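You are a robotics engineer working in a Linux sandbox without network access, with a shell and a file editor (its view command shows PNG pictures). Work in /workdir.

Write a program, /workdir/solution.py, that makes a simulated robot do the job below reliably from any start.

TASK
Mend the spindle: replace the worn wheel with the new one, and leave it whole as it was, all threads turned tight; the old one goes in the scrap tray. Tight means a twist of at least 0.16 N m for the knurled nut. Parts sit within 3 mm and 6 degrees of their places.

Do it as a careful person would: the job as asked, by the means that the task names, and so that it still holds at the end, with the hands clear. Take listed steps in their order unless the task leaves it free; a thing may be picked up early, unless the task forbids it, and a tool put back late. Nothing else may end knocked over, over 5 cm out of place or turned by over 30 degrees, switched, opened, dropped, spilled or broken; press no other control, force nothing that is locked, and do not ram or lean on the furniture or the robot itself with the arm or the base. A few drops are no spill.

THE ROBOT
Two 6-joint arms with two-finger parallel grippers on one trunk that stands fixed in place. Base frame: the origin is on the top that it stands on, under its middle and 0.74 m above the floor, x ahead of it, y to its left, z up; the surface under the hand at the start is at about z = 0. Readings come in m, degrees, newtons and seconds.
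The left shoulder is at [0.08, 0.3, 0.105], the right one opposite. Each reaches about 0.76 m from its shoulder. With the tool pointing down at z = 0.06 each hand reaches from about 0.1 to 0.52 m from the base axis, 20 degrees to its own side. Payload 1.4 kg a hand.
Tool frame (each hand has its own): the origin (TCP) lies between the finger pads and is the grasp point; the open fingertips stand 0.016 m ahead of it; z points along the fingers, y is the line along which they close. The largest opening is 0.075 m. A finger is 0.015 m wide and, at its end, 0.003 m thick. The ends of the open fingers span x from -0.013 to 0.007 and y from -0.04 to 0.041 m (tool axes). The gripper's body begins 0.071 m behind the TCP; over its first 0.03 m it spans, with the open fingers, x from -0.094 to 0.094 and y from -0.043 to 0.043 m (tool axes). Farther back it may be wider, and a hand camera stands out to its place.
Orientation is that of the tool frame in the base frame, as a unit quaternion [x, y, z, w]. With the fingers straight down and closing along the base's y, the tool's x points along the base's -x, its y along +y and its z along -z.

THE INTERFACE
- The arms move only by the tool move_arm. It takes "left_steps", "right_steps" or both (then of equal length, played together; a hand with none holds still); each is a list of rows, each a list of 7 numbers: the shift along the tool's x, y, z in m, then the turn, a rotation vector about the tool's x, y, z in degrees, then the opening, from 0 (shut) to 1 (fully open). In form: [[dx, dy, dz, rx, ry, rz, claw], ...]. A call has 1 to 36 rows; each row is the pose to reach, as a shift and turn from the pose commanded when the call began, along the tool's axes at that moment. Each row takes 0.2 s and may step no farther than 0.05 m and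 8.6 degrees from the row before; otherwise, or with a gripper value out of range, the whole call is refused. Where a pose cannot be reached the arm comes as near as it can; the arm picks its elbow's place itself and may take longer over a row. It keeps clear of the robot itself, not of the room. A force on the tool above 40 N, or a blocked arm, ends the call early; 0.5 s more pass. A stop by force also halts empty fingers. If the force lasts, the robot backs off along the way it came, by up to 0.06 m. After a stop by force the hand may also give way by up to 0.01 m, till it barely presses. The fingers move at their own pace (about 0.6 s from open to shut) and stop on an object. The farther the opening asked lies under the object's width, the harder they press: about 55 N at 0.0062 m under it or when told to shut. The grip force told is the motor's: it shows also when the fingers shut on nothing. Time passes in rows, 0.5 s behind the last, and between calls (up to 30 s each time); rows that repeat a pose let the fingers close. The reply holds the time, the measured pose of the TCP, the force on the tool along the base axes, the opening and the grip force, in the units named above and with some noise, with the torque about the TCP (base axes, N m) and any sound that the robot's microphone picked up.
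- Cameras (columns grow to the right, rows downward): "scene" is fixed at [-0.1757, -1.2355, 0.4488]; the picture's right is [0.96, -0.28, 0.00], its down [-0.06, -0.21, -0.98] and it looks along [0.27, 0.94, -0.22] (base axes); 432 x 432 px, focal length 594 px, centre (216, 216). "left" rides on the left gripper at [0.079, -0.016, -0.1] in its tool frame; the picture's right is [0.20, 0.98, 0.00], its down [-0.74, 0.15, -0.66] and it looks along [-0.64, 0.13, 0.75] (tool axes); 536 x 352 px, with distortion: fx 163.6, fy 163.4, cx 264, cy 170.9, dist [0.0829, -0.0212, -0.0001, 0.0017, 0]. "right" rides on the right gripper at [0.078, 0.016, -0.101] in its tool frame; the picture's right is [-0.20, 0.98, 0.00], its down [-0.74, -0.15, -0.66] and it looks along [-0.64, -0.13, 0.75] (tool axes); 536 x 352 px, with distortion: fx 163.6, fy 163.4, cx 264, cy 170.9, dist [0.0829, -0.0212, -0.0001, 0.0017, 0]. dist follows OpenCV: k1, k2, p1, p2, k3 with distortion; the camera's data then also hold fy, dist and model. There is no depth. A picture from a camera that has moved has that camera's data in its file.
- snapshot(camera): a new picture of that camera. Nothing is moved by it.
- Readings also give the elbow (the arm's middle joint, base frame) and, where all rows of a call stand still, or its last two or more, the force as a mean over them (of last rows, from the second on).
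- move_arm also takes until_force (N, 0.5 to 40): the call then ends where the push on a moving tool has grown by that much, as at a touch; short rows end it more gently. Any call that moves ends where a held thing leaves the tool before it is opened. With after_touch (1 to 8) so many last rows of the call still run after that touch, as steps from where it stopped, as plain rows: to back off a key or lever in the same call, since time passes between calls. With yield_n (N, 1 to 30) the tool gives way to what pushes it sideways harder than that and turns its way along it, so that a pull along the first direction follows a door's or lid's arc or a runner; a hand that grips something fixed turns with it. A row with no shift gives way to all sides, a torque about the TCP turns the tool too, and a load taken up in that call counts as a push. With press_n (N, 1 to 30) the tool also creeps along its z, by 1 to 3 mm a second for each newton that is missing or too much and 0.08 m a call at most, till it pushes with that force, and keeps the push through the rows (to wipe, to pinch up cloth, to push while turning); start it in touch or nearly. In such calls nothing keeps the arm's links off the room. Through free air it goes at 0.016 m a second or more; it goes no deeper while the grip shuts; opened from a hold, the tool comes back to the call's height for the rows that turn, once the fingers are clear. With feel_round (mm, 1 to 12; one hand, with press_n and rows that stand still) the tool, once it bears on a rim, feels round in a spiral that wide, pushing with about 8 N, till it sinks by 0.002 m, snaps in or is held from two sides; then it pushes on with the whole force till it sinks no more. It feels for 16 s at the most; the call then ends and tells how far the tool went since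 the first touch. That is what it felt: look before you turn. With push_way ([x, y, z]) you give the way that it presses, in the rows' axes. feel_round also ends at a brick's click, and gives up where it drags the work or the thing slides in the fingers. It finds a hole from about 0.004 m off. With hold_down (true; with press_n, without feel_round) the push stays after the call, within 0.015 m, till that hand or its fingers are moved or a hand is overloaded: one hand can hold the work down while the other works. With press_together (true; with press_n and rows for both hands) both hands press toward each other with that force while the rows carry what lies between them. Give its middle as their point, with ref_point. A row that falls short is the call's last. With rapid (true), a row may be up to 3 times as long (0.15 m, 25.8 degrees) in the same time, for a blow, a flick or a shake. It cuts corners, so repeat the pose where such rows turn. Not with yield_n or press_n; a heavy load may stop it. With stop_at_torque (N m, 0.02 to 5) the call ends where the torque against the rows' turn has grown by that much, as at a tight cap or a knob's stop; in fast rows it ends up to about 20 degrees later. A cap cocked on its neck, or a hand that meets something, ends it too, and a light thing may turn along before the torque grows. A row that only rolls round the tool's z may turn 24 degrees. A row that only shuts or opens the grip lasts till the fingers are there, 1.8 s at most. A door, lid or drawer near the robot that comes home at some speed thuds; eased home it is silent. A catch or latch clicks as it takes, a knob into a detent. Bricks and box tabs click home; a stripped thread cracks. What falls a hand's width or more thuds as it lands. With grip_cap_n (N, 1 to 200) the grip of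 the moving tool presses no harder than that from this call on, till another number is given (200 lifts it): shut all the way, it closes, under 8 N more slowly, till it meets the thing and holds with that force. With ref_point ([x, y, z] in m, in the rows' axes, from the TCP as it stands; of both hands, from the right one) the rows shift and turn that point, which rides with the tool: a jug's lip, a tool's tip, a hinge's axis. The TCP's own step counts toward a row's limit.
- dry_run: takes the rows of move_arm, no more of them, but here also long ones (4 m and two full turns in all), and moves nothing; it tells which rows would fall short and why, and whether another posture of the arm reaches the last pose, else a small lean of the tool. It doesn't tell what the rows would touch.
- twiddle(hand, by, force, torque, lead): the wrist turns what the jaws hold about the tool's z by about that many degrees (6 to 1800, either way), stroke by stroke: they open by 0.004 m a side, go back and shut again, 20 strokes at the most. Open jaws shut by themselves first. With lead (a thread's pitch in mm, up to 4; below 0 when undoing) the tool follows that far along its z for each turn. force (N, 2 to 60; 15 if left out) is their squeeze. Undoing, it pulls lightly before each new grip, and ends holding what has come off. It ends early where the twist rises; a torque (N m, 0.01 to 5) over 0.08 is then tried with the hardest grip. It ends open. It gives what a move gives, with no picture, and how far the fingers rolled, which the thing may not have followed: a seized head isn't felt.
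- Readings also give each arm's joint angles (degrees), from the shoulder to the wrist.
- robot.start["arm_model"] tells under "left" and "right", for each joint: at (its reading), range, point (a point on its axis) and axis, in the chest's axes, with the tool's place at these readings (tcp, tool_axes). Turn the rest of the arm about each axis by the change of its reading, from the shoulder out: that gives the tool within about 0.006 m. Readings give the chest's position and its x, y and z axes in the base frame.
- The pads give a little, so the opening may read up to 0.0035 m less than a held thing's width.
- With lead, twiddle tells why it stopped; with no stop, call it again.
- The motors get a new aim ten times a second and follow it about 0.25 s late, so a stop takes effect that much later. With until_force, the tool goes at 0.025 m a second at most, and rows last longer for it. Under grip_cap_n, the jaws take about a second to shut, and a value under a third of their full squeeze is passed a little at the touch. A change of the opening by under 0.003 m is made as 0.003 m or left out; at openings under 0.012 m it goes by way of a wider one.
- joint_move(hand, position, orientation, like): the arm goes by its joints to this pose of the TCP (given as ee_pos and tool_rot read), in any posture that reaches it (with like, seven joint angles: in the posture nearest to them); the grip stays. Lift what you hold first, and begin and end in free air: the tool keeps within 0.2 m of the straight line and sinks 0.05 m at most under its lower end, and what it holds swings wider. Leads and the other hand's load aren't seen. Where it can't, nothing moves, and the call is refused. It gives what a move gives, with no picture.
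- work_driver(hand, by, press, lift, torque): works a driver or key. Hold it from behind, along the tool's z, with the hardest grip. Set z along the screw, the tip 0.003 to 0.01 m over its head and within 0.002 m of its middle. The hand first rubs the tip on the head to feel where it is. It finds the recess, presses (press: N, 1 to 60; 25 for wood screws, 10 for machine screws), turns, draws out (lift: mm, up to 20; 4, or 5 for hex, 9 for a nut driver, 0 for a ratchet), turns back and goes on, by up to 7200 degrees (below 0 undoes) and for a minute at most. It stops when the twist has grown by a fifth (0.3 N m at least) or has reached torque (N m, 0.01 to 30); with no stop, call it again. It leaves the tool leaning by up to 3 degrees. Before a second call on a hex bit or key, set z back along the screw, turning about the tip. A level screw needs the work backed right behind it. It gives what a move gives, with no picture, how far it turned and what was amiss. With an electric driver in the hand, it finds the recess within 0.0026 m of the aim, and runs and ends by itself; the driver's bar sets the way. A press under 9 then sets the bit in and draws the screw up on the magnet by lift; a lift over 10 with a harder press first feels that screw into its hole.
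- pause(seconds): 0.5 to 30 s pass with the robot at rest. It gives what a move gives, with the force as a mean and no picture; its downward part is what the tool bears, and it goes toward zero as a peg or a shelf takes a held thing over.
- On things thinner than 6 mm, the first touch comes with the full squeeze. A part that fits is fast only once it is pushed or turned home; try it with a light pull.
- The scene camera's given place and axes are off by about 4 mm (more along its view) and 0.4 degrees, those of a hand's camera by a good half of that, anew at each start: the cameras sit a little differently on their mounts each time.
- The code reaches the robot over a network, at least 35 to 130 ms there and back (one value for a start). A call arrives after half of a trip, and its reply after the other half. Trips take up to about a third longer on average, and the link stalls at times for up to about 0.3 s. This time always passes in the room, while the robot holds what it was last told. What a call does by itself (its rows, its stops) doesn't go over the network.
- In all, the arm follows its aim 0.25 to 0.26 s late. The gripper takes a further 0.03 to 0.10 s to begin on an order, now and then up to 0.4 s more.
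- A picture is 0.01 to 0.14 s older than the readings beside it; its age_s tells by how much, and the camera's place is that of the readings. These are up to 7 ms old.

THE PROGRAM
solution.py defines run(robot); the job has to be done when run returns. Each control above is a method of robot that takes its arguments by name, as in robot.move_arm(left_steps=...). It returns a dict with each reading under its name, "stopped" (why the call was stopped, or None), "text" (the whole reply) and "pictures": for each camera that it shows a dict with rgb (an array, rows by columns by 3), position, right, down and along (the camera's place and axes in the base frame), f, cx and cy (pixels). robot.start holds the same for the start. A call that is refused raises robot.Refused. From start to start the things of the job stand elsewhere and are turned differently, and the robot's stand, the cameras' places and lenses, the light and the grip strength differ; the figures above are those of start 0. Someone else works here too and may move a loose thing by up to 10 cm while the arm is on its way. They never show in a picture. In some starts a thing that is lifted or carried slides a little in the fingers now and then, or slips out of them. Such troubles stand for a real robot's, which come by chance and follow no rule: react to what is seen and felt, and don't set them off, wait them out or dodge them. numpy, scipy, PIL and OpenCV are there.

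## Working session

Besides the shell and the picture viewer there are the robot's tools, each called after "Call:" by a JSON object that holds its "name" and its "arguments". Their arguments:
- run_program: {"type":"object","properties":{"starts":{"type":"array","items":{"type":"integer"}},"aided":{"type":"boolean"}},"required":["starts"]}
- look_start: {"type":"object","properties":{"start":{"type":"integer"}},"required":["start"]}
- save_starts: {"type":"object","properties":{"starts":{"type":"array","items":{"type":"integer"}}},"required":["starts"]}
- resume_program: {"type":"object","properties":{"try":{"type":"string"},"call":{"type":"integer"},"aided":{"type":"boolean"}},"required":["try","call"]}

Start 0 reads:
clock: 0.0
left_ee_pos: [0.3967, 0.2963, 0.1246]
left_tool_rot: [0.0, 1.0, -0.002, -0.007]
left_wrist_force: [-0.2, -0.3, 1.1]
left_wrist_torque: [-0.01, 0.03, 0.01]
left_width: 0.075
left_gripper_force: 0.1
left_joint angles: [0.4, 25.3, 0.0, 73.7, 81.8, 89.8, 0.4]
left_elbow: [0.1931, 0.299, 0.3442]
right_ee_pos: [0.2914, -0.3749, 0.1271]
right_tool_rot: [0.002, 1.0, 0.003, -0.004]
right_wrist_force: [0.3, 1.0, -0.3]
right_wrist_torque: [-0.03, -0.04, 0.01]
right_width: 0.075
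right_gripper_force: 0.1
right_joint angles: [-15.3, 3.5, 0.0, 100.7, 76.5, 89.8, -15.2]
right_elbow: [0.095, -0.309, 0.3692]
chest position: [0.0001, -0.0001, 0.105]
chest axes: [[1.0, 0.0, 0.0], [0.0, 1.0, 0.0], [0.0, 0.0, 1.0]]
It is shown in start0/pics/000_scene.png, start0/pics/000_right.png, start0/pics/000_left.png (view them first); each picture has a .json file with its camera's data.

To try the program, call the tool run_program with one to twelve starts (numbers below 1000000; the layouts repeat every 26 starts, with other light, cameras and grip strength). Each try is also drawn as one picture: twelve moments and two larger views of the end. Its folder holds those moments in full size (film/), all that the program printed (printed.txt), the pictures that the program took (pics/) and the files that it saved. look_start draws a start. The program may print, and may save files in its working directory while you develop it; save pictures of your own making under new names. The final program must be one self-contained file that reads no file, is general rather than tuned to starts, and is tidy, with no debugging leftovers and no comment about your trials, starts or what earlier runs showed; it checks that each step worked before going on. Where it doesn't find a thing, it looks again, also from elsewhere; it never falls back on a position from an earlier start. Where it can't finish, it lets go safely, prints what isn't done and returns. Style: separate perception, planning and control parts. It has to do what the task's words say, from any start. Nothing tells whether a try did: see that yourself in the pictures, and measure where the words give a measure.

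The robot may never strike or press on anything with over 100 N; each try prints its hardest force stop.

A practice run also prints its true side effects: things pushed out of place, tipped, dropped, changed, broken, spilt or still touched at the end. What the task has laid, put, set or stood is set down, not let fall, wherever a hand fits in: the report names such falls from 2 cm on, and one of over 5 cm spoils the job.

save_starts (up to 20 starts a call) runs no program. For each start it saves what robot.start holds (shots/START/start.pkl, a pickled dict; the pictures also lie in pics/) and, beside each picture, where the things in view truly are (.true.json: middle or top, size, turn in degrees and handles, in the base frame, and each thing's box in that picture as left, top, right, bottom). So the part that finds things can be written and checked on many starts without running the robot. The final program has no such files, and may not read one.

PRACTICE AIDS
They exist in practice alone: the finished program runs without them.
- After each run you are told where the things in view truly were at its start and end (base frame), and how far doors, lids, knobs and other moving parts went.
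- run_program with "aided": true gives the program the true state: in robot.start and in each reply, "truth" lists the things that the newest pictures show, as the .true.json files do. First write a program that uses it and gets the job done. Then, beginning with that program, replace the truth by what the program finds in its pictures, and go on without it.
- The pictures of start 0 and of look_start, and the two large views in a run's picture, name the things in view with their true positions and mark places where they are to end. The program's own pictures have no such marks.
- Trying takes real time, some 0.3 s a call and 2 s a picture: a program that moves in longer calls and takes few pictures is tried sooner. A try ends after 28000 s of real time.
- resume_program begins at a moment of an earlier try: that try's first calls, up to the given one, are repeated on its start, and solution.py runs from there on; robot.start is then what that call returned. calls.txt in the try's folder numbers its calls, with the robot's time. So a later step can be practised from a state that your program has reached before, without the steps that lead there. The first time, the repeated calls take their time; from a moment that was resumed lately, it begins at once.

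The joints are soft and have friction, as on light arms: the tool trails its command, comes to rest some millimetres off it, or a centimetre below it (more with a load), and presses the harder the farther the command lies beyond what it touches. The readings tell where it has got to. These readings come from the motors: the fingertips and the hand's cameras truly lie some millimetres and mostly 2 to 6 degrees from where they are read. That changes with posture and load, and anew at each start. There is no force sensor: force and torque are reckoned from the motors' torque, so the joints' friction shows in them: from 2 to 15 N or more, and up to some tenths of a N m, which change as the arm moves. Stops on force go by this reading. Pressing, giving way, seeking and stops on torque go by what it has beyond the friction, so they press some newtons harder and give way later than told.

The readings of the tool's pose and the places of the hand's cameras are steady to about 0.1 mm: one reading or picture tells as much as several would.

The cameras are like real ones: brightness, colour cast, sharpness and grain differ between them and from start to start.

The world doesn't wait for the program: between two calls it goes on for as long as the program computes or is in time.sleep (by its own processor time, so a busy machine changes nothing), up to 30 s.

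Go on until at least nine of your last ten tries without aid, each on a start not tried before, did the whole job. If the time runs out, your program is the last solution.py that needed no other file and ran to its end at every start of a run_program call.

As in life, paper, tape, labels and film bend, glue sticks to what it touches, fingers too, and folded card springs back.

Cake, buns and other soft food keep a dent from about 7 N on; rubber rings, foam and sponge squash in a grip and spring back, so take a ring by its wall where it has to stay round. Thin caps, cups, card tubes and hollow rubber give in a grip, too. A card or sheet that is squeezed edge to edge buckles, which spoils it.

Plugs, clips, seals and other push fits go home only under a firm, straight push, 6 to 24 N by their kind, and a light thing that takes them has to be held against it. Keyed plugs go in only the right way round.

```bash
cd /workdir; ls -laR . | head -50; cat start0/pics/*.json
```

```text
.:
total 16
drwxr-xr-x  4 agent agent 4096 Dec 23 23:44 .
drwxr-xr-x 22 root  root  4096 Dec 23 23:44 ..
drwxr-xr-x  2 agent agent 4096 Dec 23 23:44 pics
drwxr-xr-x  3 agent agent 4096 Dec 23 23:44 start0

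./pics:
total 8
drwxr-xr-x 2 agent agent 4096 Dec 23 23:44 .
drwxr-xr-x 4 agent agent 4096 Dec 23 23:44 ..

./start0:
total 12
drwxr-xr-x 3 agent agent 4096 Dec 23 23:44 .
drwxr-xr-x 4 agent agent 4096 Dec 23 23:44 ..
drwxr-xr-x 2 agent agent 4096 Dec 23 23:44 pics

./start0/pics:
total 840
drwxr-xr-x 2 agent agent   4096 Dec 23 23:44 .
drwxr-xr-x 3 agent agent   4096 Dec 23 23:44 ..
-rw-r--r-- 1 agent agent    278 Jan  1  1970 000_left.json
-rw-r--r-- 1 agent agent 274694 Jan  1  1970 000_left.png
-rw-r--r-- 1 agent agent    277 Jan  1  1970 000_right.json
-rw-r--r-- 1 agent agent 243818 Jan  1  1970 000_right.png
-rw-r--r-- 1 agent agent    199 Jan  1  1970 000_scene.json
-rw-r--r-- 1 agent agent 311589 Jan  1  1970 000_scene.png
{"position": [0.3196, 0.2801, 0.2264], "right": [-0.2042, 0.9789, -0.0008], "down": [0.7475, 0.1564, 0.6455], "along": [0.6321, 0.1312, -0.7637], "f": 163.6, "cx": 264.0, "cy": 170.9, "fy": 163.4, "dist": [0.0829, -0.0212, -0.0001, 0.0017, 0], "model": "radial", "age_s": 0.076}{"position": [0.2147, -0.3602, 0.2289], "right": [0.2037, 0.979, 0.0044], "down": [0.7446, -0.1578, 0.6487], "along": [0.6357, -0.1289, -0.761], "f": 163.6, "cx": 264.0, "cy": 170.9, "fy": 163.4, "dist": [0.0829, -0.0212, -0.0001, 0.0017, 0], "model": "radial", "age_s": 0.077}{"position": [-0.1757, -1.2355, 0.4488], "right": [0.9604, -0.2787, 0.0], "down": [-0.0616, -0.2122, -0.9753], "along": [0.2718, 0.9367, -0.2209], "f": 593.5, "cx": 216.0, "cy": 216.0, "age_s": 0.08}
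```

View /workdir/start0/pics/000_scene.png

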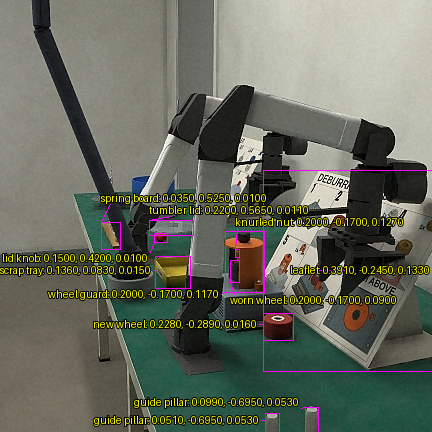

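View /workdir/start0/pics/000_right.png

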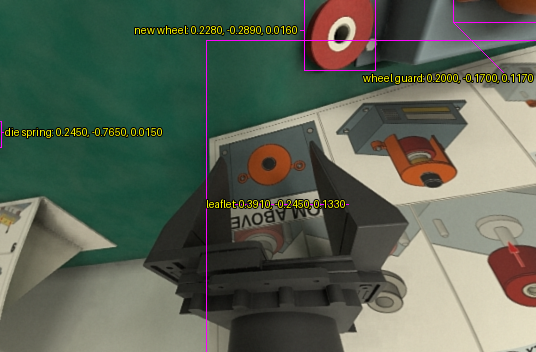

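View /workdir/start0/pics/000_left.png

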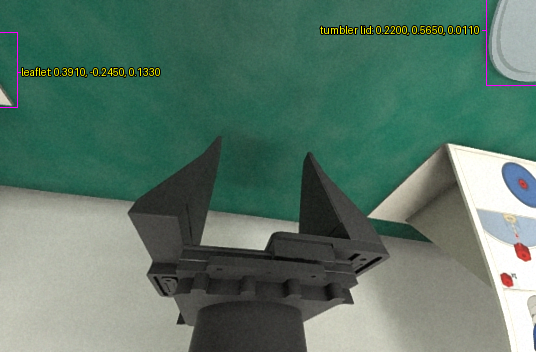

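Call:
{"name": "save_starts", "arguments": {"starts": [0,1,2,3,4,5,6,7,8,9,10,11,12,13,14,15,16,17,18,19]}}

```text
shots/0: start.pkl, pics/000_scene.true.json, pics/000_right.true.json, pics/000_left.true.json
shots/1: start.pkl, pics/000_scene.true.json, pics/000_right.true.json, pics/000_left.true.json
shots/2: start.pkl, pics/000_scene.true.json, pics/000_right.true.json, pics/000_left.true.json
shots/3: start.pkl, pics/000_scene.true.json, pics/000_right.true.json, pics/000_left.true.json
shots/4: start.pkl, pics/000_scene.true.json, pics/000_right.true.json, pics/000_left.true.json
shots/5: start.pkl, pics/000_scene.true.json, pics/000_right.true.json, pics/000_left.true.json
shots/6: start.pkl, pics/000_scene.true.json, pics/000_right.true.json, pics/000_left.true.json
shots/7: start.pkl, pics/000_scene.true.json, pics/000_right.true.json, pics/000_left.true.json
shots/8: start.pkl, pics/000_scene.true.json, pics/000_right.true.json, pics/000_left.true.json
shots/9: start.pkl, pics/000_scene.true.json, pics/000_right.true.json, pics/000_left.true.json
shots/10: start.pkl, pics/000_scene.true.json, pics/000_right.true.json, pics/000_left.true.json
shots/11: start.pkl, pics/000_scene.true.json, pics/000_right.true.json, pics/000_left.true.json
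shots/12: start.pkl, pics/000_scene.true.json, pics/000_right.true.json, pics/000_left.true.json
shots/13: start.pkl, pics/000_scene.true.json, pics/000_right.true.json, pics/000_left.true.json
shots/14: start.pkl, pics/000_scene.true.json, pics/000_right.true.json, pics/000_left.true.json
shots/15: start.pkl, pics/000_scene.true.json, pics/000_right.true.json, pics/000_left.true.json
shots/16: start.pkl, pics/000_scene.true.json, pics/000_right.true.json, pics/000_left.true.json
shots/17: start.pkl, pics/000_scene.true.json, pics/000_right.true.json, pics/000_left.true.json
shots/18: start.pkl, pics/000_scene.true.json, pics/000_right.true.json, pics/000_left.true.json
shots/19: start.pkl, pics/000_scene.true.json, pics/000_right.true.json, pics/000_left.true.json
```

```bash
cd /workdir; ls -R shots | head -30; cat shots/0/pics/*scene*.true.json; nproc; free -g; python3 -V; pip list 2>/dev/null
```

```text
shots:
0
1
10
11
12
13
14
15
16
17
18
19
2
3
4
5
6
7
8
9

shots/0:
pics
start.pkl

shots/0/pics:
000_left.json
000_left.png
000_left.true.json
{"time_s": 0.0, "things": [{"name": "new wheel", "centre": [0.228, -0.289, 0.016], "size": [0.054, 0.054, 0.032], "yaw": 14.0, "tilt": 0, "foot_top_z": [0.0, 0.032], "box": [263, 313, 293, 340]}, {"name": "wheel guard", "centre": [0.2, -0.17, 0.117], "size": [0.118, 0.078, 0.105], "yaw": -90.0, "tilt": 0, "foot_top_z": [0.064, 0.169], "box": [225, 231, 264, 292]}, {"name": "knurled nut", "centre": [0.2, -0.17, 0.127], "size": [0.034, 0.034, 0.013], "yaw": -90.0, "tilt": 0, "foot_top_z": [0.12, 0.133], "box": [235, 249, 239, 257]}, {"name": "worn wheel", "centre": [0.2, -0.17, 0.09], "size": [0.054, 0.054, 0.032], "yaw": -90.0, "tilt": 0, "foot_top_z": [0.074, 0.106], "box": [230, 260, 239, 282]}, {"name": "leaflet", "centre":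 [0.391, -0.245, 0.133], "size": [0.42, 0.193, 0.265], "yaw": -85.0, "tilt": 0, "foot_top_z": [0.0, 0.265], "box": [263, 170, 432, 371]}, {"name": "lid knob", "centre": [0.15, 0.42, 0.01], "size": [0.036, 0.036, 0.02], "yaw": -90.0, "tilt": 0, "foot_top_z": [0.0, 0.02], "box": [154, 233, 167, 242]}, {"name": "tumbler lid", "centre": [0.22, 0.565, 0.011], "size": [0.174, 0.174, 0.022], "yaw": -90.0, "tilt": 0, "foot_top_z": [0.0, 0.022], "box": [149, 220, 193, 235]}, {"name": "scrap tray", "centre": [0.136, 0.083, 0.015], "size": [0.15, 0.11, 0.03], "yaw": -90.0, "tilt": 0, "foot_top_z": [0.0, 0.03], "box": [155, 256, 190, 288]}, {"name": "guide pillar", "centre": [0.099, -0.695, 0.053], "size": [0.014, 0.014, 0.09], "yaw": -90.0, "tilt": 0, "foot_top_z": [0.008, 0.098], "box": [305, 407, 318, 432]}, {"name": "guide pillar", "centre": [0.051, -0.695, 0.053], "size": [0.014, 0.014, 0.09], "yaw": -90.0, "tilt": 0, "foot_top_z": [0.008, 0.098], "box": [265, 413, 279, 432]}, {"name": "die spring", "centre": [0.245, -0.765, 0.015], "size": [0.023, 0.023, 0.03], "yaw": -90.0, "tilt": 0, "foot_top_z": [0.0, 0.03]}, {"name": "spring board", "centre": [0.035, 0.525, 0.01], "size": [0.3, 0.06, 0.019], "yaw": -90.0, "tilt": 0, "foot_top_z": [0.0, 0.019], "box": [101, 222, 120, 249]}]}2
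               total        used        free      shared  buff/cache   available
Mem:               3           0           3           0           0           3
Swap:              0           0           0
Python 3.13.15
```

Call:
{"name": "save_starts", "arguments": {"starts": [20,21,22,23,24,25,26,27,28,29,30,31]}}

```text
shots/20: start.pkl, pics/000_scene.true.json, pics/000_right.true.json, pics/000_left.true.json
shots/21: start.pkl, pics/000_scene.true.json, pics/000_right.true.json, pics/000_left.true.json
shots/22: start.pkl, pics/000_scene.true.json, pics/000_right.true.json, pics/000_left.true.json
shots/23: start.pkl, pics/000_scene.true.json, pics/000_right.true.json, pics/000_left.true.json
shots/24: start.pkl, pics/000_scene.true.json, pics/000_right.true.json, pics/000_left.true.json
shots/25: start.pkl, pics/000_scene.true.json, pics/000_right.true.json, pics/000_left.true.json
shots/26: start.pkl, pics/000_scene.true.json, pics/000_right.true.json, pics/000_left.true.json
shots/27: start.pkl, pics/000_scene.true.json, pics/000_right.true.json, pics/000_left.true.json
shots/28: start.pkl, pics/000_scene.true.json, pics/000_right.true.json, pics/000_left.true.json
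shots/29: start.pkl, pics/000_scene.true.json, pics/000_right.true.json, pics/000_left.true.json
shots/30: start.pkl, pics/000_scene.true.json, pics/000_right.true.json, pics/000_left.true.json
shots/31: start.pkl, pics/000_scene.true.json, pics/000_right.true.json, pics/000_left.true.json
```

```bash
cd /workdir; cat > tab.py <<'E'
import json,pickle,glob,numpy as np
for s in range(32):
    T={}
    try: st=pickle.load(open(f'shots/{s}/start.pkl','rb'))
    except: continue
    for c in ['scene','left','right']:
        for t in json.load(open(f'shots/{s}/pics/000_{c}.true.json'))['things']:
            T.setdefault((t['name'],tuple(t.get('centre',t.get('top')))),t)
    print('==',s,'L',st['left_ee_pos'],'R',st['right_ee_pos'],'cam',st['pictures']['scene']['position'],st['pictures']['scene']['rgb'].shape,st['pictures']['scene']['f'],st['pictures']['right']['rgb'].shape,st['pictures']['right']['f'])
    for (n,c),t in T.items():
        if n in('new wheel','wheel guard','knurled nut','worn wheel','leaflet','scrap tray'): print('   ',n,c,t['size'],t['yaw'],t['foot_top_z'])
    print('    others',[(n,c[:2]) for n,c in T if n not in('new wheel','wheel guard','knurled nut','worn wheel','leaflet','scrap tray')])
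E
python3 tab.py; python3 -c "
import pickle
st=pickle.load(open('shots/0/start.pkl','rb'))
for k,v in st.items():
    if k!='pictures': print(k,':',v)
import cv2,scipy,numpy,PIL;print(cv2.__version__,scipy.__version__,numpy.__version__)
"; python3 -c "import matplotlib"; python3 -c "import torch"; which gcc g++ cc
```

```text
== 0 L [0.3967, 0.2963, 0.1246] R [0.2914, -0.3749, 0.1271] cam [-0.1757 -1.2355  0.4488] (432, 432, 3) 593.5 (352, 536, 3) 163.6
    new wheel (0.228, -0.289, 0.016) [0.054, 0.054, 0.032] 14.0 [0.0, 0.032]
    wheel guard (0.2, -0.17, 0.117) [0.118, 0.078, 0.105] -90.0 [0.064, 0.169]
    knurled nut (0.2, -0.17, 0.127) [0.034, 0.034, 0.013] -90.0 [0.12, 0.133]
    worn wheel (0.2, -0.17, 0.09) [0.054, 0.054, 0.032] -90.0 [0.074, 0.106]
    leaflet (0.391, -0.245, 0.133) [0.42, 0.193, 0.265] -85.0 [0.0, 0.265]
    scrap tray (0.136, 0.083, 0.015) [0.15, 0.11, 0.03] -90.0 [0.0, 0.03]
    others [('lid knob', (0.15, 0.42)), ('tumbler lid', (0.22, 0.565)), ('guide pillar', (0.099, -0.695)), ('guide pillar', (0.051, -0.695)), ('die spring', (0.245, -0.765)), ('spring board', (0.035, 0.525))]
== 1 L [0.3965, 0.2969, 0.1172] R [0.3967, -0.2966, 0.1224] cam [-0.2399  0.5088  0.7616] (432, 432, 3) 541.0 (352, 536, 3) 163.6
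    new wheel (0.294, -0.287, 0.016) [0.054, 0.054, 0.032] -103.0 [0.0, 0.032]
    wheel guard (0.2, -0.07, 0.117) [0.118, 0.078, 0.105] -90.0 [0.064, 0.169]
    worn wheel (0.2, -0.07, 0.09) [0.054, 0.054, 0.032] -90.0 [0.074, 0.106]
    scrap tray (0.197, 0.185, 0.015) [0.15, 0.11, 0.03] -101.0 [0.0, 0.03]
    leaflet (0.419, -0.002, 0.133) [0.42, 0.193, 0.265] -90.0 [0.0, 0.265]
    others [('wheel flange', (0.2, -0.07)), ('scrap', (0.197, 0.185)), ('die spring', (0.245, -0.665)), ('guide pillar', (0.099, -0.595)), ('die bush', (0.18, -0.65))]
== 2 L [0.3965, 0.2969, 0.1171] R [0.3966, -0.2967, 0.122] cam [-0.8074  1.1139  0.8545] (432, 432, 3) 593.5 (352, 536, 3) 163.6
    new wheel (0.166, -0.238, 0.016) [0.054, 0.054, 0.032] 6.0 [0.0, 0.032]
    wheel guard (0.2, -0.07, 0.117) [0.118, 0.078, 0.105] -90.0 [0.064, 0.169]
    knurled nut (0.2, -0.07, 0.127) [0.034, 0.034, 0.013] -90.0 [0.12, 0.133]
    worn wheel (0.2, -0.07, 0.09) [0.054, 0.054, 0.032] -90.0 [0.074, 0.106]
    scrap tray (0.185, 0.134, 0.015) [0.15, 0.11, 0.03] -78.0 [0.0, 0.03]
    leaflet (0.474, -0.009, 0.133) [0.42, 0.193, 0.265] -91.0 [0.0, 0.265]
    others [('wheel flange', (0.2, -0.07)), ('scrap', (0.185, 0.134)), ('lid knob', (0.15, 0.52)), ('die spring', (0.245, -0.665)), ('tumbler lid', (0.22, 0.665)), ('guide pillar', (0.099, -0.595)), ('die bush', (0.18, -0.65)), ('bowl nut', (0.035, 0.52))]
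== 3 L [0.3951, 0.2969, 0.1229] R [0.3032, -0.2971, 0.1278] cam [-0.1356 -0.8116  0.5085] (432, 432, 3) 455.5 (352, 536, 3) 163.6
    new wheel (0.234, -0.323, 0.016) [0.054, 0.054, 0.032] 156.0 [0.0, 0.032]
    wheel guard (0.2, -0.17, 0.117) [0.118, 0.078, 0.105] -90.0 [0.064, 0.169]
    knurled nut (0.2, -0.17, 0.127) [0.034, 0.034, 0.013] -90.0 [0.12, 0.133]
    worn wheel (0.2, -0.17, 0.09) [0.054, 0.054, 0.032] -90.0 [0.074, 0.106]
    leaflet (0.487, -0.186, 0.133) [0.42, 0.193, 0.265] -101.0 [0.0, 0.265]
    scrap tray (0.122, 0.056, 0.015) [0.15, 0.11, 0.03] -92.0 [0.0, 0.03]
    others [('wheel flange', (0.2, -0.17)), ('scrap', (0.122, 0.056)), ('lid knob', (0.15, 0.42)), ('tumbler lid', (0.22, 0.565)), ('spring board', (0.035, 0.525))]
== 4 L [0.3965, 0.2965, 0.1236] R [0.3011, -0.2969, 0.1281] cam [-0.3015  0.6801  0.478 ] (432, 432, 3) 475.3 (352, 536, 3) 163.6
    new wheel (0.258, -0.197, 0.016) [0.054, 0.054, 0.032] 102.0 [0.0, 0.032]
    wheel guard (0.2, -0.07, 0.117) [0.118, 0.078, 0.105] -90.0 [0.064, 0.169]
    knurled nut (0.2, -0.07, 0.127) [0.034, 0.034, 0.013] -90.0 [0.12, 0.133]
    worn wheel (0.2, -0.07, 0.09) [0.054, 0.054, 0.032] -90.0 [0.074, 0.106]
    leaflet (0.494, -0.047, 0.133) [0.42, 0.193, 0.265] -99.0 [0.0, 0.265]
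    scrap tray (0.123, 0.105, 0.015) [0.15, 0.11, 0.03] -83.0 [0.0, 0.03]
    others [('wheel flange', (0.2, -0.07)), ('scrap', (0.123, 0.105)), ('guide pillar', (0.099, -0.595)), ('die spring', (0.245, -0.665)), ('guide pillar', (0.051, -0.595)), ('punch', (0.099, -0.64)), ('punch', (0.051, -0.64))]
== 5 L [0.3975, 0.2966, 0.1238] R [0.3042, -0.296, 0.126] cam [-0.2227  0.5648  0.7132] (432, 432, 3) 445.2 (352, 536, 3) 163.6
    new wheel (0.192, -0.216, 0.016) [0.054, 0.054, 0.032] 87.0 [0.0, 0.032]
    wheel guard (0.2, -0.07, 0.117) [0.118, 0.078, 0.105] -90.0 [0.064, 0.169]
    worn wheel (0.2, -0.07, 0.09) [0.054, 0.054, 0.032] -90.0 [0.074, 0.106]
    leaflet (0.415, -0.074, 0.133) [0.42, 0.193, 0.265] -89.0 [0.0, 0.265]
    scrap tray (0.193, 0.19, 0.015) [0.15, 0.11, 0.03] -79.0 [0.0, 0.03]
    others [('wheel flange', (0.2, -0.07)), ('guide pillar', (0.099, -0.595)), ('die spring', (0.245, -0.665)), ('die bush', (0.18, -0.65)), ('guide pillar', (0.051, -0.595)), ('punch', (0.099, -0.64)), ('tumbler lid', (0.22, 0.665))]
== 6 L [0.396, 0.2965, 0.121] R [0.3057, -0.2975, 0.1259] cam [-0.7766 -0.694   0.7227] (432, 432, 3) 593.5 (352, 536, 3) 163.6
    new wheel (0.026, -0.131, 0.016) [0.054, 0.054, 0.032] -56.0 [0.0, 0.032]
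    wheel guard (0.2, 0.03, 0.117) [0.118, 0.078, 0.105] -90.0 [0.064, 0.169]
    knurled nut (0.2, 0.03, 0.127) [0.034, 0.034, 0.013] -90.0 [0.12, 0.133]
    worn wheel (0.2, 0.03, 0.09) [0.054, 0.054, 0.032] -90.0 [0.074, 0.106]
    scrap tray (0.241, 0.243, 0.015) [0.15, 0.11, 0.03] -49.0 [0.0, 0.03]
    leaflet (0.487, -0.104, 0.133) [0.42, 0.193, 0.265] -98.0 [0.0, 0.265]
    others [('wheel flange', (0.2, 0.03)), ('guide pillar', (0.099, -0.495)), ('die spring', (0.245, -0.565)), ('die bush', (0.18, -0.55)), ('guide pillar', (0.051, -0.495)), ('white tool block', (0.075, -0.57)), ('lid knob', (0.15, 0.62))]
== 7 L [0.3972, 0.2969, 0.1255] R [0.3045, -0.2972, 0.1269] cam [-0.4771 -0.666   0.5454] (432, 432, 3) 555.3 (352, 536, 3) 163.6
    new wheel (0.168, -0.435, 0.016) [0.054, 0.054, 0.032] -25.0 [0.0, 0.032]
    wheel guard (0.2, -0.17, 0.117) [0.118, 0.078, 0.105] -90.0 [0.064, 0.169]
    knurled nut (0.2, -0.17, 0.127) [0.034, 0.034, 0.013] -90.0 [0.12, 0.133]
    worn wheel (0.2, -0.17, 0.09) [0.054, 0.054, 0.032] -90.0 [0.074, 0.106]
    leaflet (0.459, -0.083, 0.133) [0.42, 0.193, 0.265] -93.0 [0.0, 0.265]
    scrap tray (0.215, 0.075, 0.015) [0.15, 0.11, 0.03] -51.0 [0.0, 0.03]
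    others [('wheel flange', (0.2, -0.17)), ('scrap', (0.215, 0.075)), ('tumbler lid', (0.22, 0.565))]
== 8 L [0.3971, 0.2966, 0.1079] R [0.3047, -0.2965, 0.1261] cam [-0.4702 -0.8158  0.835 ] (432, 432, 3) 593.5 (352, 536, 3) 163.6
    new wheel (0.246, -0.272, 0.016) [0.054, 0.054, 0.032] 173.0 [0.0, 0.032]
    wheel guard (0.2, -0.07, 0.117) [0.118, 0.078, 0.105] -90.0 [0.064, 0.169]
    worn wheel (0.2, -0.07, 0.09) [0.054, 0.054, 0.032] -90.0 [0.074, 0.106]
    scrap tray (0.186, 0.22, 0.015) [0.15, 0.11, 0.03] -100.0 [0.0, 0.03]
    leaflet (0.462, -0.077, 0.133) [0.42, 0.193, 0.265] -91.0 [0.0, 0.265]
    others [('wheel flange', (0.2, -0.07)), ('scrap', (0.186, 0.22)), ('die spring', (0.245, -0.665)), ('tumbler lid', (0.22, 0.665)), ('bowl nut', (0.035, 0.52))]
== 9 L [0.3964, 0.2968, 0.1215] R [0.3041, -0.2974, 0.1267] cam [-0.2535 -1.2338  0.7046] (432, 432, 3) 593.5 (352, 536, 3) 163.6
    new wheel (0.118, -0.457, 0.016) [0.054, 0.054, 0.032] -47.0 [0.0, 0.032]
    wheel guard (0.2, -0.17, 0.117) [0.118, 0.078, 0.105] -90.0 [0.064, 0.169]
    worn wheel (0.2, -0.17, 0.09) [0.054, 0.054, 0.032] -90.0 [0.074, 0.106]
    leaflet (0.449, -0.185, 0.133) [0.42, 0.193, 0.265] -93.0 [0.0, 0.265]
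    scrap tray (0.283, 0.134, 0.015) [0.15, 0.11, 0.03] -96.0 [0.0, 0.03]
    others [('wheel flange', (0.2, -0.17)), ('lid knob', (0.15, 0.42)), ('tumbler lid', (0.22, 0.565)), ('spring board', (0.035, 0.525))]
== 10 L [0.3044, 0.2965, 0.134] R [0.3967, -0.2967, 0.1219] cam [-0.4158 -0.5174  0.545 ] (432, 432, 3) 412.0 (352, 536, 3) 163.6
    new wheel (0.27, -0.081, 0.016) [0.054, 0.054, 0.032] -167.0 [0.0, 0.032]
    wheel guard (0.2, 0.08, 0.117) [0.118, 0.078, 0.105] -90.0 [0.064, 0.169]
    knurled nut (0.2, 0.08, 0.127) [0.034, 0.034, 0.013] -90.0 [0.12, 0.133]
    worn wheel (0.2, 0.08, 0.09) [0.054, 0.054, 0.032] -90.0 [0.074, 0.106]
    scrap tray (0.24, 0.309, 0.015) [0.15, 0.11, 0.03] -72.0 [0.0, 0.03]
    leaflet (0.459, 0.146, 0.133) [0.42, 0.193, 0.265] -94.0 [0.0, 0.265]
    others [('wheel flange', (0.2, 0.08)), ('scrap', (0.24, 0.309)), ('die spring', (0.245, -0.515)), ('guide pillar', (0.099, -0.445)), ('lid knob', (0.15, 0.67))]
== 11 L [0.3971, 0.2964, 0.1256] R [0.3038, -0.2966, 0.1264] cam [-0.2993  0.4321  0.7993] (432, 432, 3) 586.0 (352, 536, 3) 163.6
    new wheel (0.304, -0.131, 0.016) [0.054, 0.054, 0.032] -67.0 [0.0, 0.032]
    wheel guard (0.2, -0.07, 0.117) [0.118, 0.078, 0.105] -90.0 [0.064, 0.169]
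    worn wheel (0.2, -0.07, 0.09) [0.054, 0.054, 0.032] -90.0 [0.074, 0.106]
    leaflet (0.459, -0.188, 0.133) [0.42, 0.193, 0.265] -89.0 [0.0, 0.265]
    scrap tray (0.235, 0.181, 0.015) [0.15, 0.11, 0.03] -56.0 [0.0, 0.03]
    others [('wheel flange', (0.2, -0.07)), ('scrap', (0.235, 0.181)), ('die spring', (0.245, -0.665)), ('die bush', (0.18, -0.65)), ('tumbler lid', (0.22, 0.665))]
== 12 L [0.3964, 0.2965, 0.1253] R [0.3047, -0.2974, 0.1271] cam [-0.3521 -0.0327  1.4191] (432, 432, 3) 593.5 (352, 536, 3) 163.6
    new wheel (0.173, -0.482, 0.016) [0.054, 0.054, 0.032] 146.0 [0.0, 0.032]
    wheel guard (0.2, -0.17, 0.117) [0.118, 0.078, 0.105] -90.0 [0.064, 0.169]
    worn wheel (0.2, -0.17, 0.09) [0.054, 0.054, 0.032] -90.0 [0.074, 0.106]
    leaflet (0.427, -0.105, 0.133) [0.42, 0.193, 0.265] -88.0 [0.0, 0.265]
    scrap tray (0.149, 0.059, 0.015) [0.15, 0.11, 0.03] -86.0 [0.0, 0.03]
    others [('scrap', (0.149, 0.059)), ('tumbler lid', (0.22, 0.565))]
== 13 L [0.3977, 0.2969, 0.1107] R [0.3929, -0.2966, 0.1253] cam [-0.349   0.7746  0.9961] (432, 432, 3) 593.5 (352, 536, 3) 163.6
    new wheel (0.249, -0.339, 0.016) [0.054, 0.054, 0.032] -159.0 [0.0, 0.032]
    wheel guard (0.2, -0.17, 0.117) [0.118, 0.078, 0.105] -90.0 [0.064, 0.169]
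    worn wheel (0.2, -0.17, 0.09) [0.054, 0.054, 0.032] -90.0 [0.074, 0.106]
    leaflet (0.484, -0.078, 0.133) [0.42, 0.193, 0.265] -88.0 [0.0, 0.265]
    scrap tray (0.176, 0.129, 0.015) [0.15, 0.11, 0.03] -78.0 [0.0, 0.03]
    others [('wheel flange', (0.2, -0.17)), ('scrap', (0.176, 0.129)), ('lid knob', (0.15, 0.42)), ('tumbler lid', (0.22, 0.565))]
== 14 L [0.397, 0.2964, 0.1254] R [0.3038, -0.297, 0.1271] cam [-0.1263  0.6481  0.6982] (432, 432, 3) 444.4 (352, 536, 3) 163.6
    new wheel (0.225, -0.373, 0.016) [0.054, 0.054, 0.032] -88.0 [0.0, 0.032]
    wheel guard (0.2, -0.17, 0.117) [0.118, 0.078, 0.105] -90.0 [0.064, 0.169]
    worn wheel (0.2, -0.17, 0.09) [0.054, 0.054, 0.032] -90.0 [0.074, 0.106]
    leaflet (0.429, -0.143, 0.133) [0.42, 0.193, 0.265] -91.0 [0.0, 0.265]
    scrap tray (0.163, 0.1, 0.015) [0.15, 0.11, 0.03] -96.0 [0.0, 0.03]
    others [('wheel flange', (0.2, -0.17)), ('scrap', (0.163, 0.1)), ('tumbler lid', (0.22, 0.565))]
== 15 L [0.3969, 0.2963, 0.1255] R [0.3045, -0.2969, 0.1267] cam [-0.2636  0.696   0.3628] (432, 432, 3) 405.1 (352, 536, 3) 163.6
    new wheel (0.21, -0.377, 0.016) [0.054, 0.054, 0.032] 157.0 [0.0, 0.032]
    wheel guard (0.2, -0.17, 0.117) [0.118, 0.078, 0.105] -90.0 [0.064, 0.169]
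    knurled nut (0.2, -0.17, 0.127) [0.034, 0.034, 0.013] -90.0 [0.12, 0.133]
    worn wheel (0.2, -0.17, 0.09) [0.054, 0.054, 0.032] -90.0 [0.074, 0.106]
    leaflet (0.429, -0.094, 0.133) [0.42, 0.193, 0.265] -86.0 [0.0, 0.265]
    scrap tray (0.2, 0.055, 0.015) [0.15, 0.11, 0.03] -72.0 [0.0, 0.03]
    others [('wheel flange', (0.2, -0.17)), ('scrap', (0.2, 0.055)), ('lid knob', (0.15, 0.42)), ('tumbler lid', (0.22, 0.565))]
== 16 L [0.3925, 0.2968, 0.1181] R [0.378, -0.4073, 0.1228] cam [-0.1918  0.6956  0.6613] (432, 432, 3) 447.7 (352, 536, 3) 163.6
    new wheel (0.151, -0.248, 0.016) [0.054, 0.054, 0.032] 80.0 [0.0, 0.032]
    wheel guard (0.15, -0.02, 0.117) [0.118, 0.078, 0.105] -90.0 [0.064, 0.169]
    worn wheel (0.15, -0.02, 0.09) [0.054, 0.054, 0.032] -90.0 [0.074, 0.106]
    scrap tray (0.267, 0.262, 0.015) [0.15, 0.11, 0.03] -51.0 [0.0, 0.03]
    leaflet (0.361, -0.112, 0.133) [0.42, 0.193, 0.265] -96.0 [0.0, 0.265]
    others [('wheel flange', (0.15, -0.02)), ('scrap', (0.267, 0.262)), ('guide pillar', (0.049, -0.545)), ('white tool block', (0.025, -0.62))]
== 17 L [0.3969, 0.2965, 0.121] R [0.304, -0.2974, 0.1263] cam [-0.187   0.5016  0.8102] (432, 432, 3) 469.5 (352, 536, 3) 163.6
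    new wheel (0.247, -0.2, 0.016) [0.054, 0.054, 0.032] -75.0 [0.0, 0.032]
    wheel guard (0.2, -0.07, 0.117) [0.118, 0.078, 0.105] -90.0 [0.064, 0.169]
    worn wheel (0.2, -0.07, 0.09) [0.054, 0.054, 0.032] -90.0 [0.074, 0.106]
    scrap tray (0.244, 0.244, 0.015) [0.15, 0.11, 0.03] -104.0 [0.0, 0.03]
    leaflet (0.451, -0.052, 0.133) [0.42, 0.193, 0.265] -89.0 [0.0, 0.265]
    others [('wheel flange', (0.2, -0.07)), ('guide pillar', (0.099, -0.595)), ('die spring', (0.245, -0.665)), ('guide pillar', (0.051, -0.595)), ('punch', (0.099, -0.64))]
== 18 L [0.3975, 0.2967, 0.1258] R [0.3047, -0.2966, 0.1312] cam [-0.4996 -0.6271  1.0059] (432, 432, 3) 593.5 (352, 536, 3) 163.6
    new wheel (0.142, -0.17, 0.016) [0.054, 0.054, 0.032] -8.0 [0.0, 0.032]
    wheel guard (0.2, 0.03, 0.117) [0.118, 0.078, 0.105] -90.0 [0.064, 0.169]
    worn wheel (0.2, 0.03, 0.09) [0.054, 0.054, 0.032] -90.0 [0.074, 0.106]
    scrap tray (0.268, 0.26, 0.015) [0.15, 0.11, 0.03] -80.0 [0.0, 0.03]
    leaflet (0.395, -0.096, 0.133) [0.42, 0.193, 0.265] -89.0 [0.0, 0.265]
    others [('wheel flange', (0.2, 0.03)), ('scrap', (0.268, 0.26)), ('guide pillar', (0.099, -0.495)), ('die spring', (0.245, -0.565)), ('die bush', (0.18, -0.55)), ('white tool block', (0.075, -0.57)), ('lid knob', (0.15, 0.62))]
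== 19 L [0.3982, 0.2964, 0.119] R [0.3968, -0.2969, 0.1219] cam [-0.5552 -0.4837  0.4413] (432, 432, 3) 455.5 (352, 536, 3) 163.6
    new wheel (0.094, -0.094, 0.016) [0.054, 0.054, 0.032] -157.0 [0.0, 0.032]
    wheel guard (0.2, -0.07, 0.117) [0.118, 0.078, 0.105] -90.0 [0.064, 0.169]
    knurled nut (0.2, -0.07, 0.127) [0.034, 0.034, 0.013] -90.0 [0.12, 0.133]
    worn wheel (0.2, -0.07, 0.09) [0.054, 0.054, 0.032] -90.0 [0.074, 0.106]
    scrap tray (0.231, 0.223, 0.015) [0.15, 0.11, 0.03] -71.0 [0.0, 0.03]
    leaflet (0.49, 0.013, 0.133) [0.42, 0.193, 0.265] -99.0 [0.0, 0.265]
    others [('wheel flange', (0.2, -0.07)), ('lid knob', (0.15, 0.52)), ('tumbler lid', (0.22, 0.665)), ('bowl nut', (0.035, 0.52))]
== 20 L [0.3067, 0.2969, 0.1187] R [0.3963, -0.2965, 0.1219] cam [-0.36    0.5735  0.4973] (432, 432, 3) 453.2 (352, 536, 3) 163.6
    new wheel (0.212, -0.169, 0.016) [0.054, 0.054, 0.032] 125.0 [0.0, 0.032]
    wheel guard (0.2, -0.02, 0.117) [0.118, 0.078, 0.105] -90.0 [0.064, 0.169]
    knurled nut (0.2, -0.02, 0.127) [0.034, 0.034, 0.013] -90.0 [0.12, 0.133]
    worn wheel (0.2, -0.02, 0.09) [0.054, 0.054, 0.032] -90.0 [0.074, 0.106]
    scrap tray (0.194, 0.172, 0.015) [0.15, 0.11, 0.03] -112.0 [0.0, 0.03]
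    leaflet (0.472, 0.097, 0.133) [0.42, 0.193, 0.265] -76.0 [0.0, 0.265]
    others [('wheel flange', (0.2, -0.02)), ('die spring', (0.245, -0.615)), ('die bush', (0.18, -0.6)), ('guide pillar', (0.099, -0.545)), ('punch', (0.099, -0.59)), ('guide pillar', (0.051, -0.545)), ('tumbler lid', (0.22, 0.715))]
== 21 L [0.3974, 0.2969, 0.1254] R [0.3054, -0.2968, 0.1262] cam [-0.6389  0.7922  0.6984] (432, 432, 3) 577.3 (352, 536, 3) 163.6
    new wheel (0.178, -0.221, 0.016) [0.054, 0.054, 0.032] 87.0 [0.0, 0.032]
    wheel guard (0.2, -0.07, 0.117) [0.118, 0.078, 0.105] -90.0 [0.064, 0.169]
    knurled nut (0.2, -0.07, 0.127) [0.034, 0.034, 0.013] -90.0 [0.12, 0.133]
    worn wheel (0.2, -0.07, 0.09) [0.054, 0.054, 0.032] -90.0 [0.074, 0.106]
    leaflet (0.46, -0.167, 0.133) [0.42, 0.193, 0.265] -74.0 [0.0, 0.265]
    scrap tray (0.217, 0.181, 0.015) [0.15, 0.11, 0.03] -119.0 [0.0, 0.03]
    others [('wheel flange', (0.2, -0.07)), ('guide pillar', (0.099, -0.595)), ('die spring', (0.245, -0.665)), ('die bush', (0.18, -0.65)), ('guide pillar', (0.051, -0.595)), ('punch', (0.099, -0.64)), ('tumbler lid', (0.22, 0.665)), ('punch', (0.051, -0.64))]
== 22 L [0.3965, 0.2967, 0.1218] R [0.306, -0.2966, 0.127] cam [-0.3101  0.3892  0.8311] (432, 432, 3) 559.0 (352, 536, 3) 163.6
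    new wheel (0.183, -0.359, 0.016) [0.054, 0.054, 0.032] -45.0 [0.0, 0.032]
    wheel guard (0.2, -0.17, 0.117) [0.118, 0.078, 0.105] -90.0 [0.064, 0.169]
    worn wheel (0.2, -0.17, 0.09) [0.054, 0.054, 0.032] -90.0 [0.074, 0.106]
    leaflet (0.446, -0.204, 0.133) [0.42, 0.193, 0.265] -90.0 [0.0, 0.265]
    scrap tray (0.183, 0.056, 0.015) [0.15, 0.11, 0.03] -91.0 [0.0, 0.03]
    others [('wheel flange', (0.2, -0.17)), ('scrap', (0.183, 0.056)), ('tumbler lid', (0.22, 0.565))]
== 23 L [0.3975, 0.2967, 0.1219] R [0.303, -0.2967, 0.1278] cam [-0.6045  1.0945  1.1355] (432, 432, 3) 593.5 (352, 536, 3) 163.6
    new wheel (0.229, -0.405, 0.016) [0.054, 0.054, 0.032] 53.0 [0.0, 0.032]
    wheel guard (0.2, -0.17, 0.117) [0.118, 0.078, 0.105] -90.0 [0.064, 0.169]
    worn wheel (0.2, -0.17, 0.09) [0.054, 0.054, 0.032] -90.0 [0.074, 0.106]
    leaflet (0.419, -0.083, 0.133) [0.42, 0.193, 0.265] -92.0 [0.0, 0.265]
    scrap tray (0.152, 0.047, 0.015) [0.15, 0.11, 0.03] -89.0 [0.0, 0.03]
    others [('scrap', (0.152, 0.047)), ('lid knob', (0.15, 0.42)), ('tumbler lid', (0.22, 0.565)), ('bowl nut', (0.035, 0.42)), ('thick washer', (0.035, 0.485)), ('coil spring', (0.035, 0.53)), ('spring board', (0.035, 0.525))]
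== 24 L [0.3986, 0.2969, 0.1143] R [0.304, -0.2969, 0.1263] cam [-0.2659  0.5171  0.7559] (432, 432, 3) 385.2 (352, 536, 3) 163.6
    new wheel (0.177, -0.456, 0.016) [0.054, 0.054, 0.032] -6.0 [0.0, 0.032]
    wheel guard (0.2, -0.17, 0.117) [0.118, 0.078, 0.105] -90.0 [0.064, 0.169]
    worn wheel (0.2, -0.17, 0.09) [0.054, 0.054, 0.032] -90.0 [0.074, 0.106]
    leaflet (0.464, -0.268, 0.133) [0.42, 0.193, 0.265] -93.0 [0.0, 0.265]
    scrap tray (0.342, 0.087, 0.015) [0.15, 0.11, 0.03] -66.0 [0.0, 0.03]
    others [('wheel flange', (0.2, -0.17)), ('scrap', (0.342, 0.087)), ('tumbler lid', (0.22, 0.565))]
== 25 L [0.3982, 0.2967, 0.1187] R [0.388, -0.2204, 0.1249] cam [-0.3439 -0.6018  0.4772] (432, 432, 3) 434.9 (352, 536, 3) 163.6
    new wheel (0.107, 0.071, 0.016) [0.054, 0.054, 0.032] -124.0 [0.0, 0.032]
    wheel guard (0.2, 0.08, 0.117) [0.118, 0.078, 0.105] -90.0 [0.064, 0.169]
    knurled nut (0.2, 0.08, 0.127) [0.034, 0.034, 0.013] -90.0 [0.12, 0.133]
    worn wheel (0.2, 0.08, 0.09) [0.054, 0.054, 0.032] -90.0 [0.074, 0.106]
    scrap tray (0.332, 0.31, 0.015) [0.15, 0.11, 0.03] -101.0 [0.0, 0.03]
    leaflet (0.491, -0.033, 0.133) [0.42, 0.193, 0.265] -91.0 [0.0, 0.265]
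    others [('wheel flange', (0.2, 0.08)), ('scrap', (0.332, 0.31)), ('die spring', (0.245, -0.515))]
== 26 L [0.3968, 0.2963, 0.1244] R [0.2914, -0.3749, 0.1272] cam [-0.4593  0.4303  0.6859] (432, 432, 3) 434.9 (352, 536, 3) 163.6
    new wheel (0.228, -0.289, 0.016) [0.054, 0.054, 0.032] 14.0 [0.0, 0.032]
    wheel guard (0.2, -0.17, 0.117) [0.118, 0.078, 0.105] -90.0 [0.064, 0.169]
    knurled nut (0.2, -0.17, 0.127) [0.034, 0.034, 0.013] -90.0 [0.12, 0.133]
    worn wheel (0.2, -0.17, 0.09) [0.054, 0.054, 0.032] -90.0 [0.074, 0.106]
    leaflet (0.391, -0.245, 0.133) [0.42, 0.193, 0.265] -85.0 [0.0, 0.265]
    scrap tray (0.136, 0.083, 0.015) [0.15, 0.11, 0.03] -90.0 [0.0, 0.03]
    others [('wheel flange', (0.2, -0.17)), ('scrap', (0.136, 0.083)), ('lid knob', (0.15, 0.42)), ('tumbler lid', (0.22, 0.565)), ('guide pillar', (0.099, -0.695)), ('die bush', (0.18, -0.75)), ('die spring', (0.245, -0.765)), ('punch', (0.099, -0.74)), ('spring board', (0.035, 0.525))]
== 27 L [0.3964, 0.2968, 0.1169] R [0.3971, -0.2967, 0.1219] cam [-0.7517 -1.1767  0.8198] (432, 432, 3) 593.5 (352, 536, 3) 163.6
    new wheel (0.294, -0.287, 0.016) [0.054, 0.054, 0.032] -103.0 [0.0, 0.032]
    wheel guard (0.2, -0.07, 0.117) [0.118, 0.078, 0.105] -90.0 [0.064, 0.169]
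    knurled nut (0.2, -0.07, 0.127) [0.034, 0.034, 0.013] -90.0 [0.12, 0.133]
    worn wheel (0.2, -0.07, 0.09) [0.054, 0.054, 0.032] -90.0 [0.074, 0.106]
    scrap tray (0.197, 0.185, 0.015) [0.15, 0.11, 0.03] -101.0 [0.0, 0.03]
    leaflet (0.419, -0.002, 0.133) [0.42, 0.193, 0.265] -90.0 [0.0, 0.265]
    others [('wheel flange', (0.2, -0.07)), ('scrap', (0.197, 0.185)), ('lid knob', (0.15, 0.52)), ('die spring', (0.245, -0.665)), ('tumbler lid', (0.22, 0.665)), ('guide pillar', (0.099, -0.595)), ('die bush', (0.18, -0.65)), ('bowl nut', (0.035, 0.52))]
== 28 L [0.3965, 0.297, 0.1168] R [0.3961, -0.2967, 0.122] cam [-0.2682  0.8633  0.9484] (432, 432, 3) 593.5 (352, 536, 3) 163.6
    new wheel (0.166, -0.238, 0.016) [0.054, 0.054, 0.032] 6.0 [0.0, 0.032]
    wheel guard (0.2, -0.07, 0.117) [0.118, 0.078, 0.105] -90.0 [0.064, 0.169]
    worn wheel (0.2, -0.07, 0.09) [0.054, 0.054, 0.032] -90.0 [0.074, 0.106]
    scrap tray (0.185, 0.134, 0.015) [0.15, 0.11, 0.03] -78.0 [0.0, 0.03]
    leaflet (0.474, -0.009, 0.133) [0.42, 0.193, 0.265] -91.0 [0.0, 0.265]
    others [('wheel flange', (0.2, -0.07)), ('guide pillar', (0.099, -0.595)), ('die bush', (0.18, -0.65))]
== 29 L [0.3951, 0.297, 0.123] R [0.3031, -0.297, 0.1279] cam [-0.156   0.6719  1.1903] (432, 432, 3) 593.5 (352, 536, 3) 163.6
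    new wheel (0.234, -0.323, 0.016) [0.054, 0.054, 0.032] 156.0 [0.0, 0.032]
    wheel guard (0.2, -0.17, 0.117) [0.118, 0.078, 0.105] -90.0 [0.064, 0.169]
    worn wheel (0.2, -0.17, 0.09) [0.054, 0.054, 0.032] -90.0 [0.074, 0.106]
    leaflet (0.487, -0.186, 0.133) [0.42, 0.193, 0.265] -101.0 [0.0, 0.265]
    scrap tray (0.122, 0.056, 0.015) [0.15, 0.11, 0.03] -92.0 [0.0, 0.03]
    others [('scrap', (0.122, 0.056)), ('tumbler lid', (0.22, 0.565))]
== 30 L [0.396, 0.2968, 0.1232] R [0.3009, -0.297, 0.1283] cam [0.0033 0.469  0.9292] (432, 432, 3) 526.3 (352, 536, 3) 163.6
    new wheel (0.258, -0.197, 0.016) [0.054, 0.054, 0.032] 102.0 [0.0, 0.032]
    wheel guard (0.2, -0.07, 0.117) [0.118, 0.078, 0.105] -90.0 [0.064, 0.169]
    worn wheel (0.2, -0.07, 0.09) [0.054, 0.054, 0.032] -90.0 [0.074, 0.106]
    leaflet (0.494, -0.047, 0.133) [0.42, 0.193, 0.265] -99.0 [0.0, 0.265]
    scrap tray (0.123, 0.105, 0.015) [0.15, 0.11, 0.03] -83.0 [0.0, 0.03]
    others [('scrap', (0.123, 0.105)), ('die spring', (0.245, -0.665)), ('die bush', (0.18, -0.65)), ('guide pillar', (0.051, -0.595))]
== 31 L [0.3975, 0.2964, 0.124] R [0.3044, -0.2958, 0.1259] cam [-0.3244  0.5225  0.6646] (432, 432, 3) 422.2 (352, 536, 3) 163.6
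    new wheel (0.192, -0.216, 0.016) [0.054, 0.054, 0.032] 87.0 [0.0, 0.032]
    wheel guard (0.2, -0.07, 0.117) [0.118, 0.078, 0.105] -90.0 [0.064, 0.169]
    worn wheel (0.2, -0.07, 0.09) [0.054, 0.054, 0.032] -90.0 [0.074, 0.106]
    leaflet (0.415, -0.074, 0.133) [0.42, 0.193, 0.265] -89.0 [0.0, 0.265]
    scrap tray (0.193, 0.19, 0.015) [0.15, 0.11, 0.03] -79.0 [0.0, 0.03]
    others [('wheel flange', (0.2, -0.07)), ('scrap', (0.193, 0.19)), ('guide pillar', (0.099, -0.595)), ('die spring', (0.245, -0.665)), ('die bush', (0.18, -0.65)), ('guide pillar', (0.051, -0.595)), ('punch', (0.099, -0.64)), ('punch', (0.051, -0.64))]
stopped : None
text : clock: 0.0
left_ee_pos: [0.3967, 0.2963, 0.1246]
left_tool_rot: [0.0, 1.0, -0.002, -0.007]
left_wrist_force: [-0.2, -0.3, 1.1]
left_wrist_torque: [-0.01, 0.03, 0.01]
left_width: 0.075
left_gripper_force: 0.1
left_joint angles: [0.4, 25.3, 0.0, 73.7, 81.8, 89.8, 0.4]
left_elbow: [0.1931, 0.299, 0.3442]
right_ee_pos: [0.2914, -0.3749, 0.1271]
right_tool_rot: [0.002, 1.0, 0.003, -0.004]
right_wrist_force: [0.3, 1.0, -0.3]
right_wrist_torque: [-0.03, -0.04, 0.01]
right_width: 0.075
right_gripper_force: 0.1
right_joint angles: [-15.3, 3.5, 0.0, 100.7, 76.5, 89.8, -15.2]
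right_elbow: [0.095, -0.309, 0.3692]
chest position: [0.0001, -0.0001, 0.105]
chest axes: [[1.0, 0.0, 0.0], [0.0, 1.0, 0.0], [0.0, 0.0, 1.0]]
clock : 0.0
left_ee_pos : [0.3967, 0.2963, 0.1246]
left_tool_rot : [0.0, 1.0, -0.002, -0.007]
left_wrist_force : [-0.2, -0.3, 1.1]
left_wrist_torque : [-0.01, 0.03, 0.01]
left_width : 0.075
left_gripper_force : 0.1
left_joint angles : [0.4, 25.3, 0.0, 73.7, 81.8, 89.8, 0.4]
left_elbow : [0.1931, 0.299, 0.3442]
right_ee_pos : [0.2914, -0.3749, 0.1271]
right_tool_rot : [0.002, 1.0, 0.003, -0.004]
right_wrist_force : [0.3, 1.0, -0.3]
right_wrist_torque : [-0.03, -0.04, 0.01]
right_width : 0.075
right_gripper_force : 0.1
right_joint angles : [-15.3, 3.5, 0.0, 100.7, 76.5, 89.8, -15.2]
right_elbow : [0.095, -0.309, 0.3692]
chest position : [0.0001, -0.0001, 0.105]
chest axes : [[1.0, 0.0, 0.0], [0.0, 1.0, 0.0], [0.0, 0.0, 1.0]]
arm_model : {'left': {'at': [0.44, 25.32, 0.0, 73.73, 81.76, 89.75, 0.41], 'range': [[-148.0, 173.0], [-88.0, 118.0], [0.0, 0.0], [2.0, 175.0], [-88.0, 88.0], [2.0, 178.0], [-118.0, 118.0]], 'point': [[0.06, 0.3, -0.0409], [0.08, 0.2998, 0.0], [0.08, 0.2998, 0.0], [0.1929, 0.299, 0.2387], [0.4443, 0.297, 0.2594], [0.4827, 0.2967, 0.1848], [0.4427, 0.2969, 0.1501]], 'axis': [[0.0, 0.0, -1.0], [0.0077, 1.0, 0.0], [0.0, 0.0, 0.0], [0.0077, 1.0, 0.0], [0.0077, 1.0, 0.0], [0.9999, -0.0077, -0.0142], [0.0142, 0.0042, 0.9999]], 'slides': [False, False, False, False, False, False, False], 'tcp': [0.3969, 0.2964, 0.0197], 'tool_axes': [[-0.9999, 0.0006, 0.0142], [0.0005, 1.0, -0.0042], [-0.0142, -0.0042, -0.9999]]}, 'right': {'at': [-15.34, 3.45, 0.0, 100.66, 76.5, 89.81, -15.18], 'range': [[-148.0, 173.0], [-88.0, 118.0], [0.0, 0.0], [2.0, 175.0], [-88.0, 88.0], [2.0, 178.0], [-118.0, 118.0]], 'point': [[0.06, -0.3, -0.0409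], [0.0793, -0.3053, 0.0], [0.0793, -0.3053, 0.0], [0.0946, -0.3095, 0.2636], [0.3379, -0.3762, 0.262], [0.3752, -0.3864, 0.1876], [0.3368, -0.3758, 0.1527]], 'axis': [[0.0, 0.0, 1.0], [0.2645, 0.9644, 0.0], [0.0, 0.0, 0.0], [0.2645, 0.9644, 0.0], [0.2645, 0.9644, 0.0], [-0.9643, 0.2645, 0.0107], [-0.0094, 0.006, -0.9999]], 'slides': [False, False, False, False, False, False, False], 'tcp': [0.2915, -0.3749, 0.0221], 'tool_axes': [[-1.0, 0.0028, 0.0095], [0.0029, 1.0, 0.006], [-0.0094, 0.006, -0.9999]]}}
4.12.0 1.16.1 2.3.5Traceback (most recent call last):
  File "<string>", line 1, in <module>
    import matplotlib
ModuleNotFoundError: No module named 'matplotlib'
Traceback (most recent call last):
  File "<string>", line 1, in <module>
    import torch
ModuleNotFoundError: No module named 'torch'
which: no gcc in (/usr/local/sbin:/usr/local/bin:/usr/sbin:/usr/bin:/sbin:/bin)
which: no g++ in (/usr/local/sbin:/usr/local/bin:/usr/sbin:/usr/bin:/sbin:/bin)
which: no cc in (/usr/local/sbin:/usr/local/bin:/usr/sbin:/usr/bin:/sbin:/bin)
```

```bash
cd /workdir; mkdir -p v; cat > mont.py <<'E'
import sys,cv2,numpy as np
def mont(files,out,cols=4,scale=1,labels=None):
    ims=[cv2.imread(f) if isinstance(f,str) else f for f in files]
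    ims=[cv2.resize(i,None,fx=scale,fy=scale,interpolation=cv2.INTER_CUBIC if scale>1 else cv2.INTER_AREA) for i in ims]
    h=max(i.shape[0] for i in ims);w=max(i.shape[1] for i in ims)
    rows=(len(ims)+cols-1)//cols
    M=np.zeros((rows*h,cols*w,3),np.uint8)
    for k,i in enumerate(ims):
        i=i.copy()
        cv2.putText(i,str(labels[k] if labels else k),(3,14),0,.5,(0,255,255),1)
        M[k//cols*h:k//cols*h+i.shape[0],k%cols*w:k%cols*w+i.shape[1]]=i
    cv2.imwrite(out,M)
if __name__=='__main__':
    import os
    mont(sys.argv[4:],sys.argv[1],int(sys.argv[2]),float(sys.argv[3]),[os.path.basename(f) for f in sys.argv[4:]])
E
python3 -c "
from mont import *
mont([f'shots/{s}/pics/000_scene.png' for s in range(12)],'v/a.png',4)
mont([f'shots/{s}/pics/000_scene.png' for s in range(12,24)],'v/b.png',4,labels=list(range(12,24)))
mont([f'shots/{s}/pics/000_right.png' for s in range(12)],'v/c.png',3)
"
```

```text
(no output)
```

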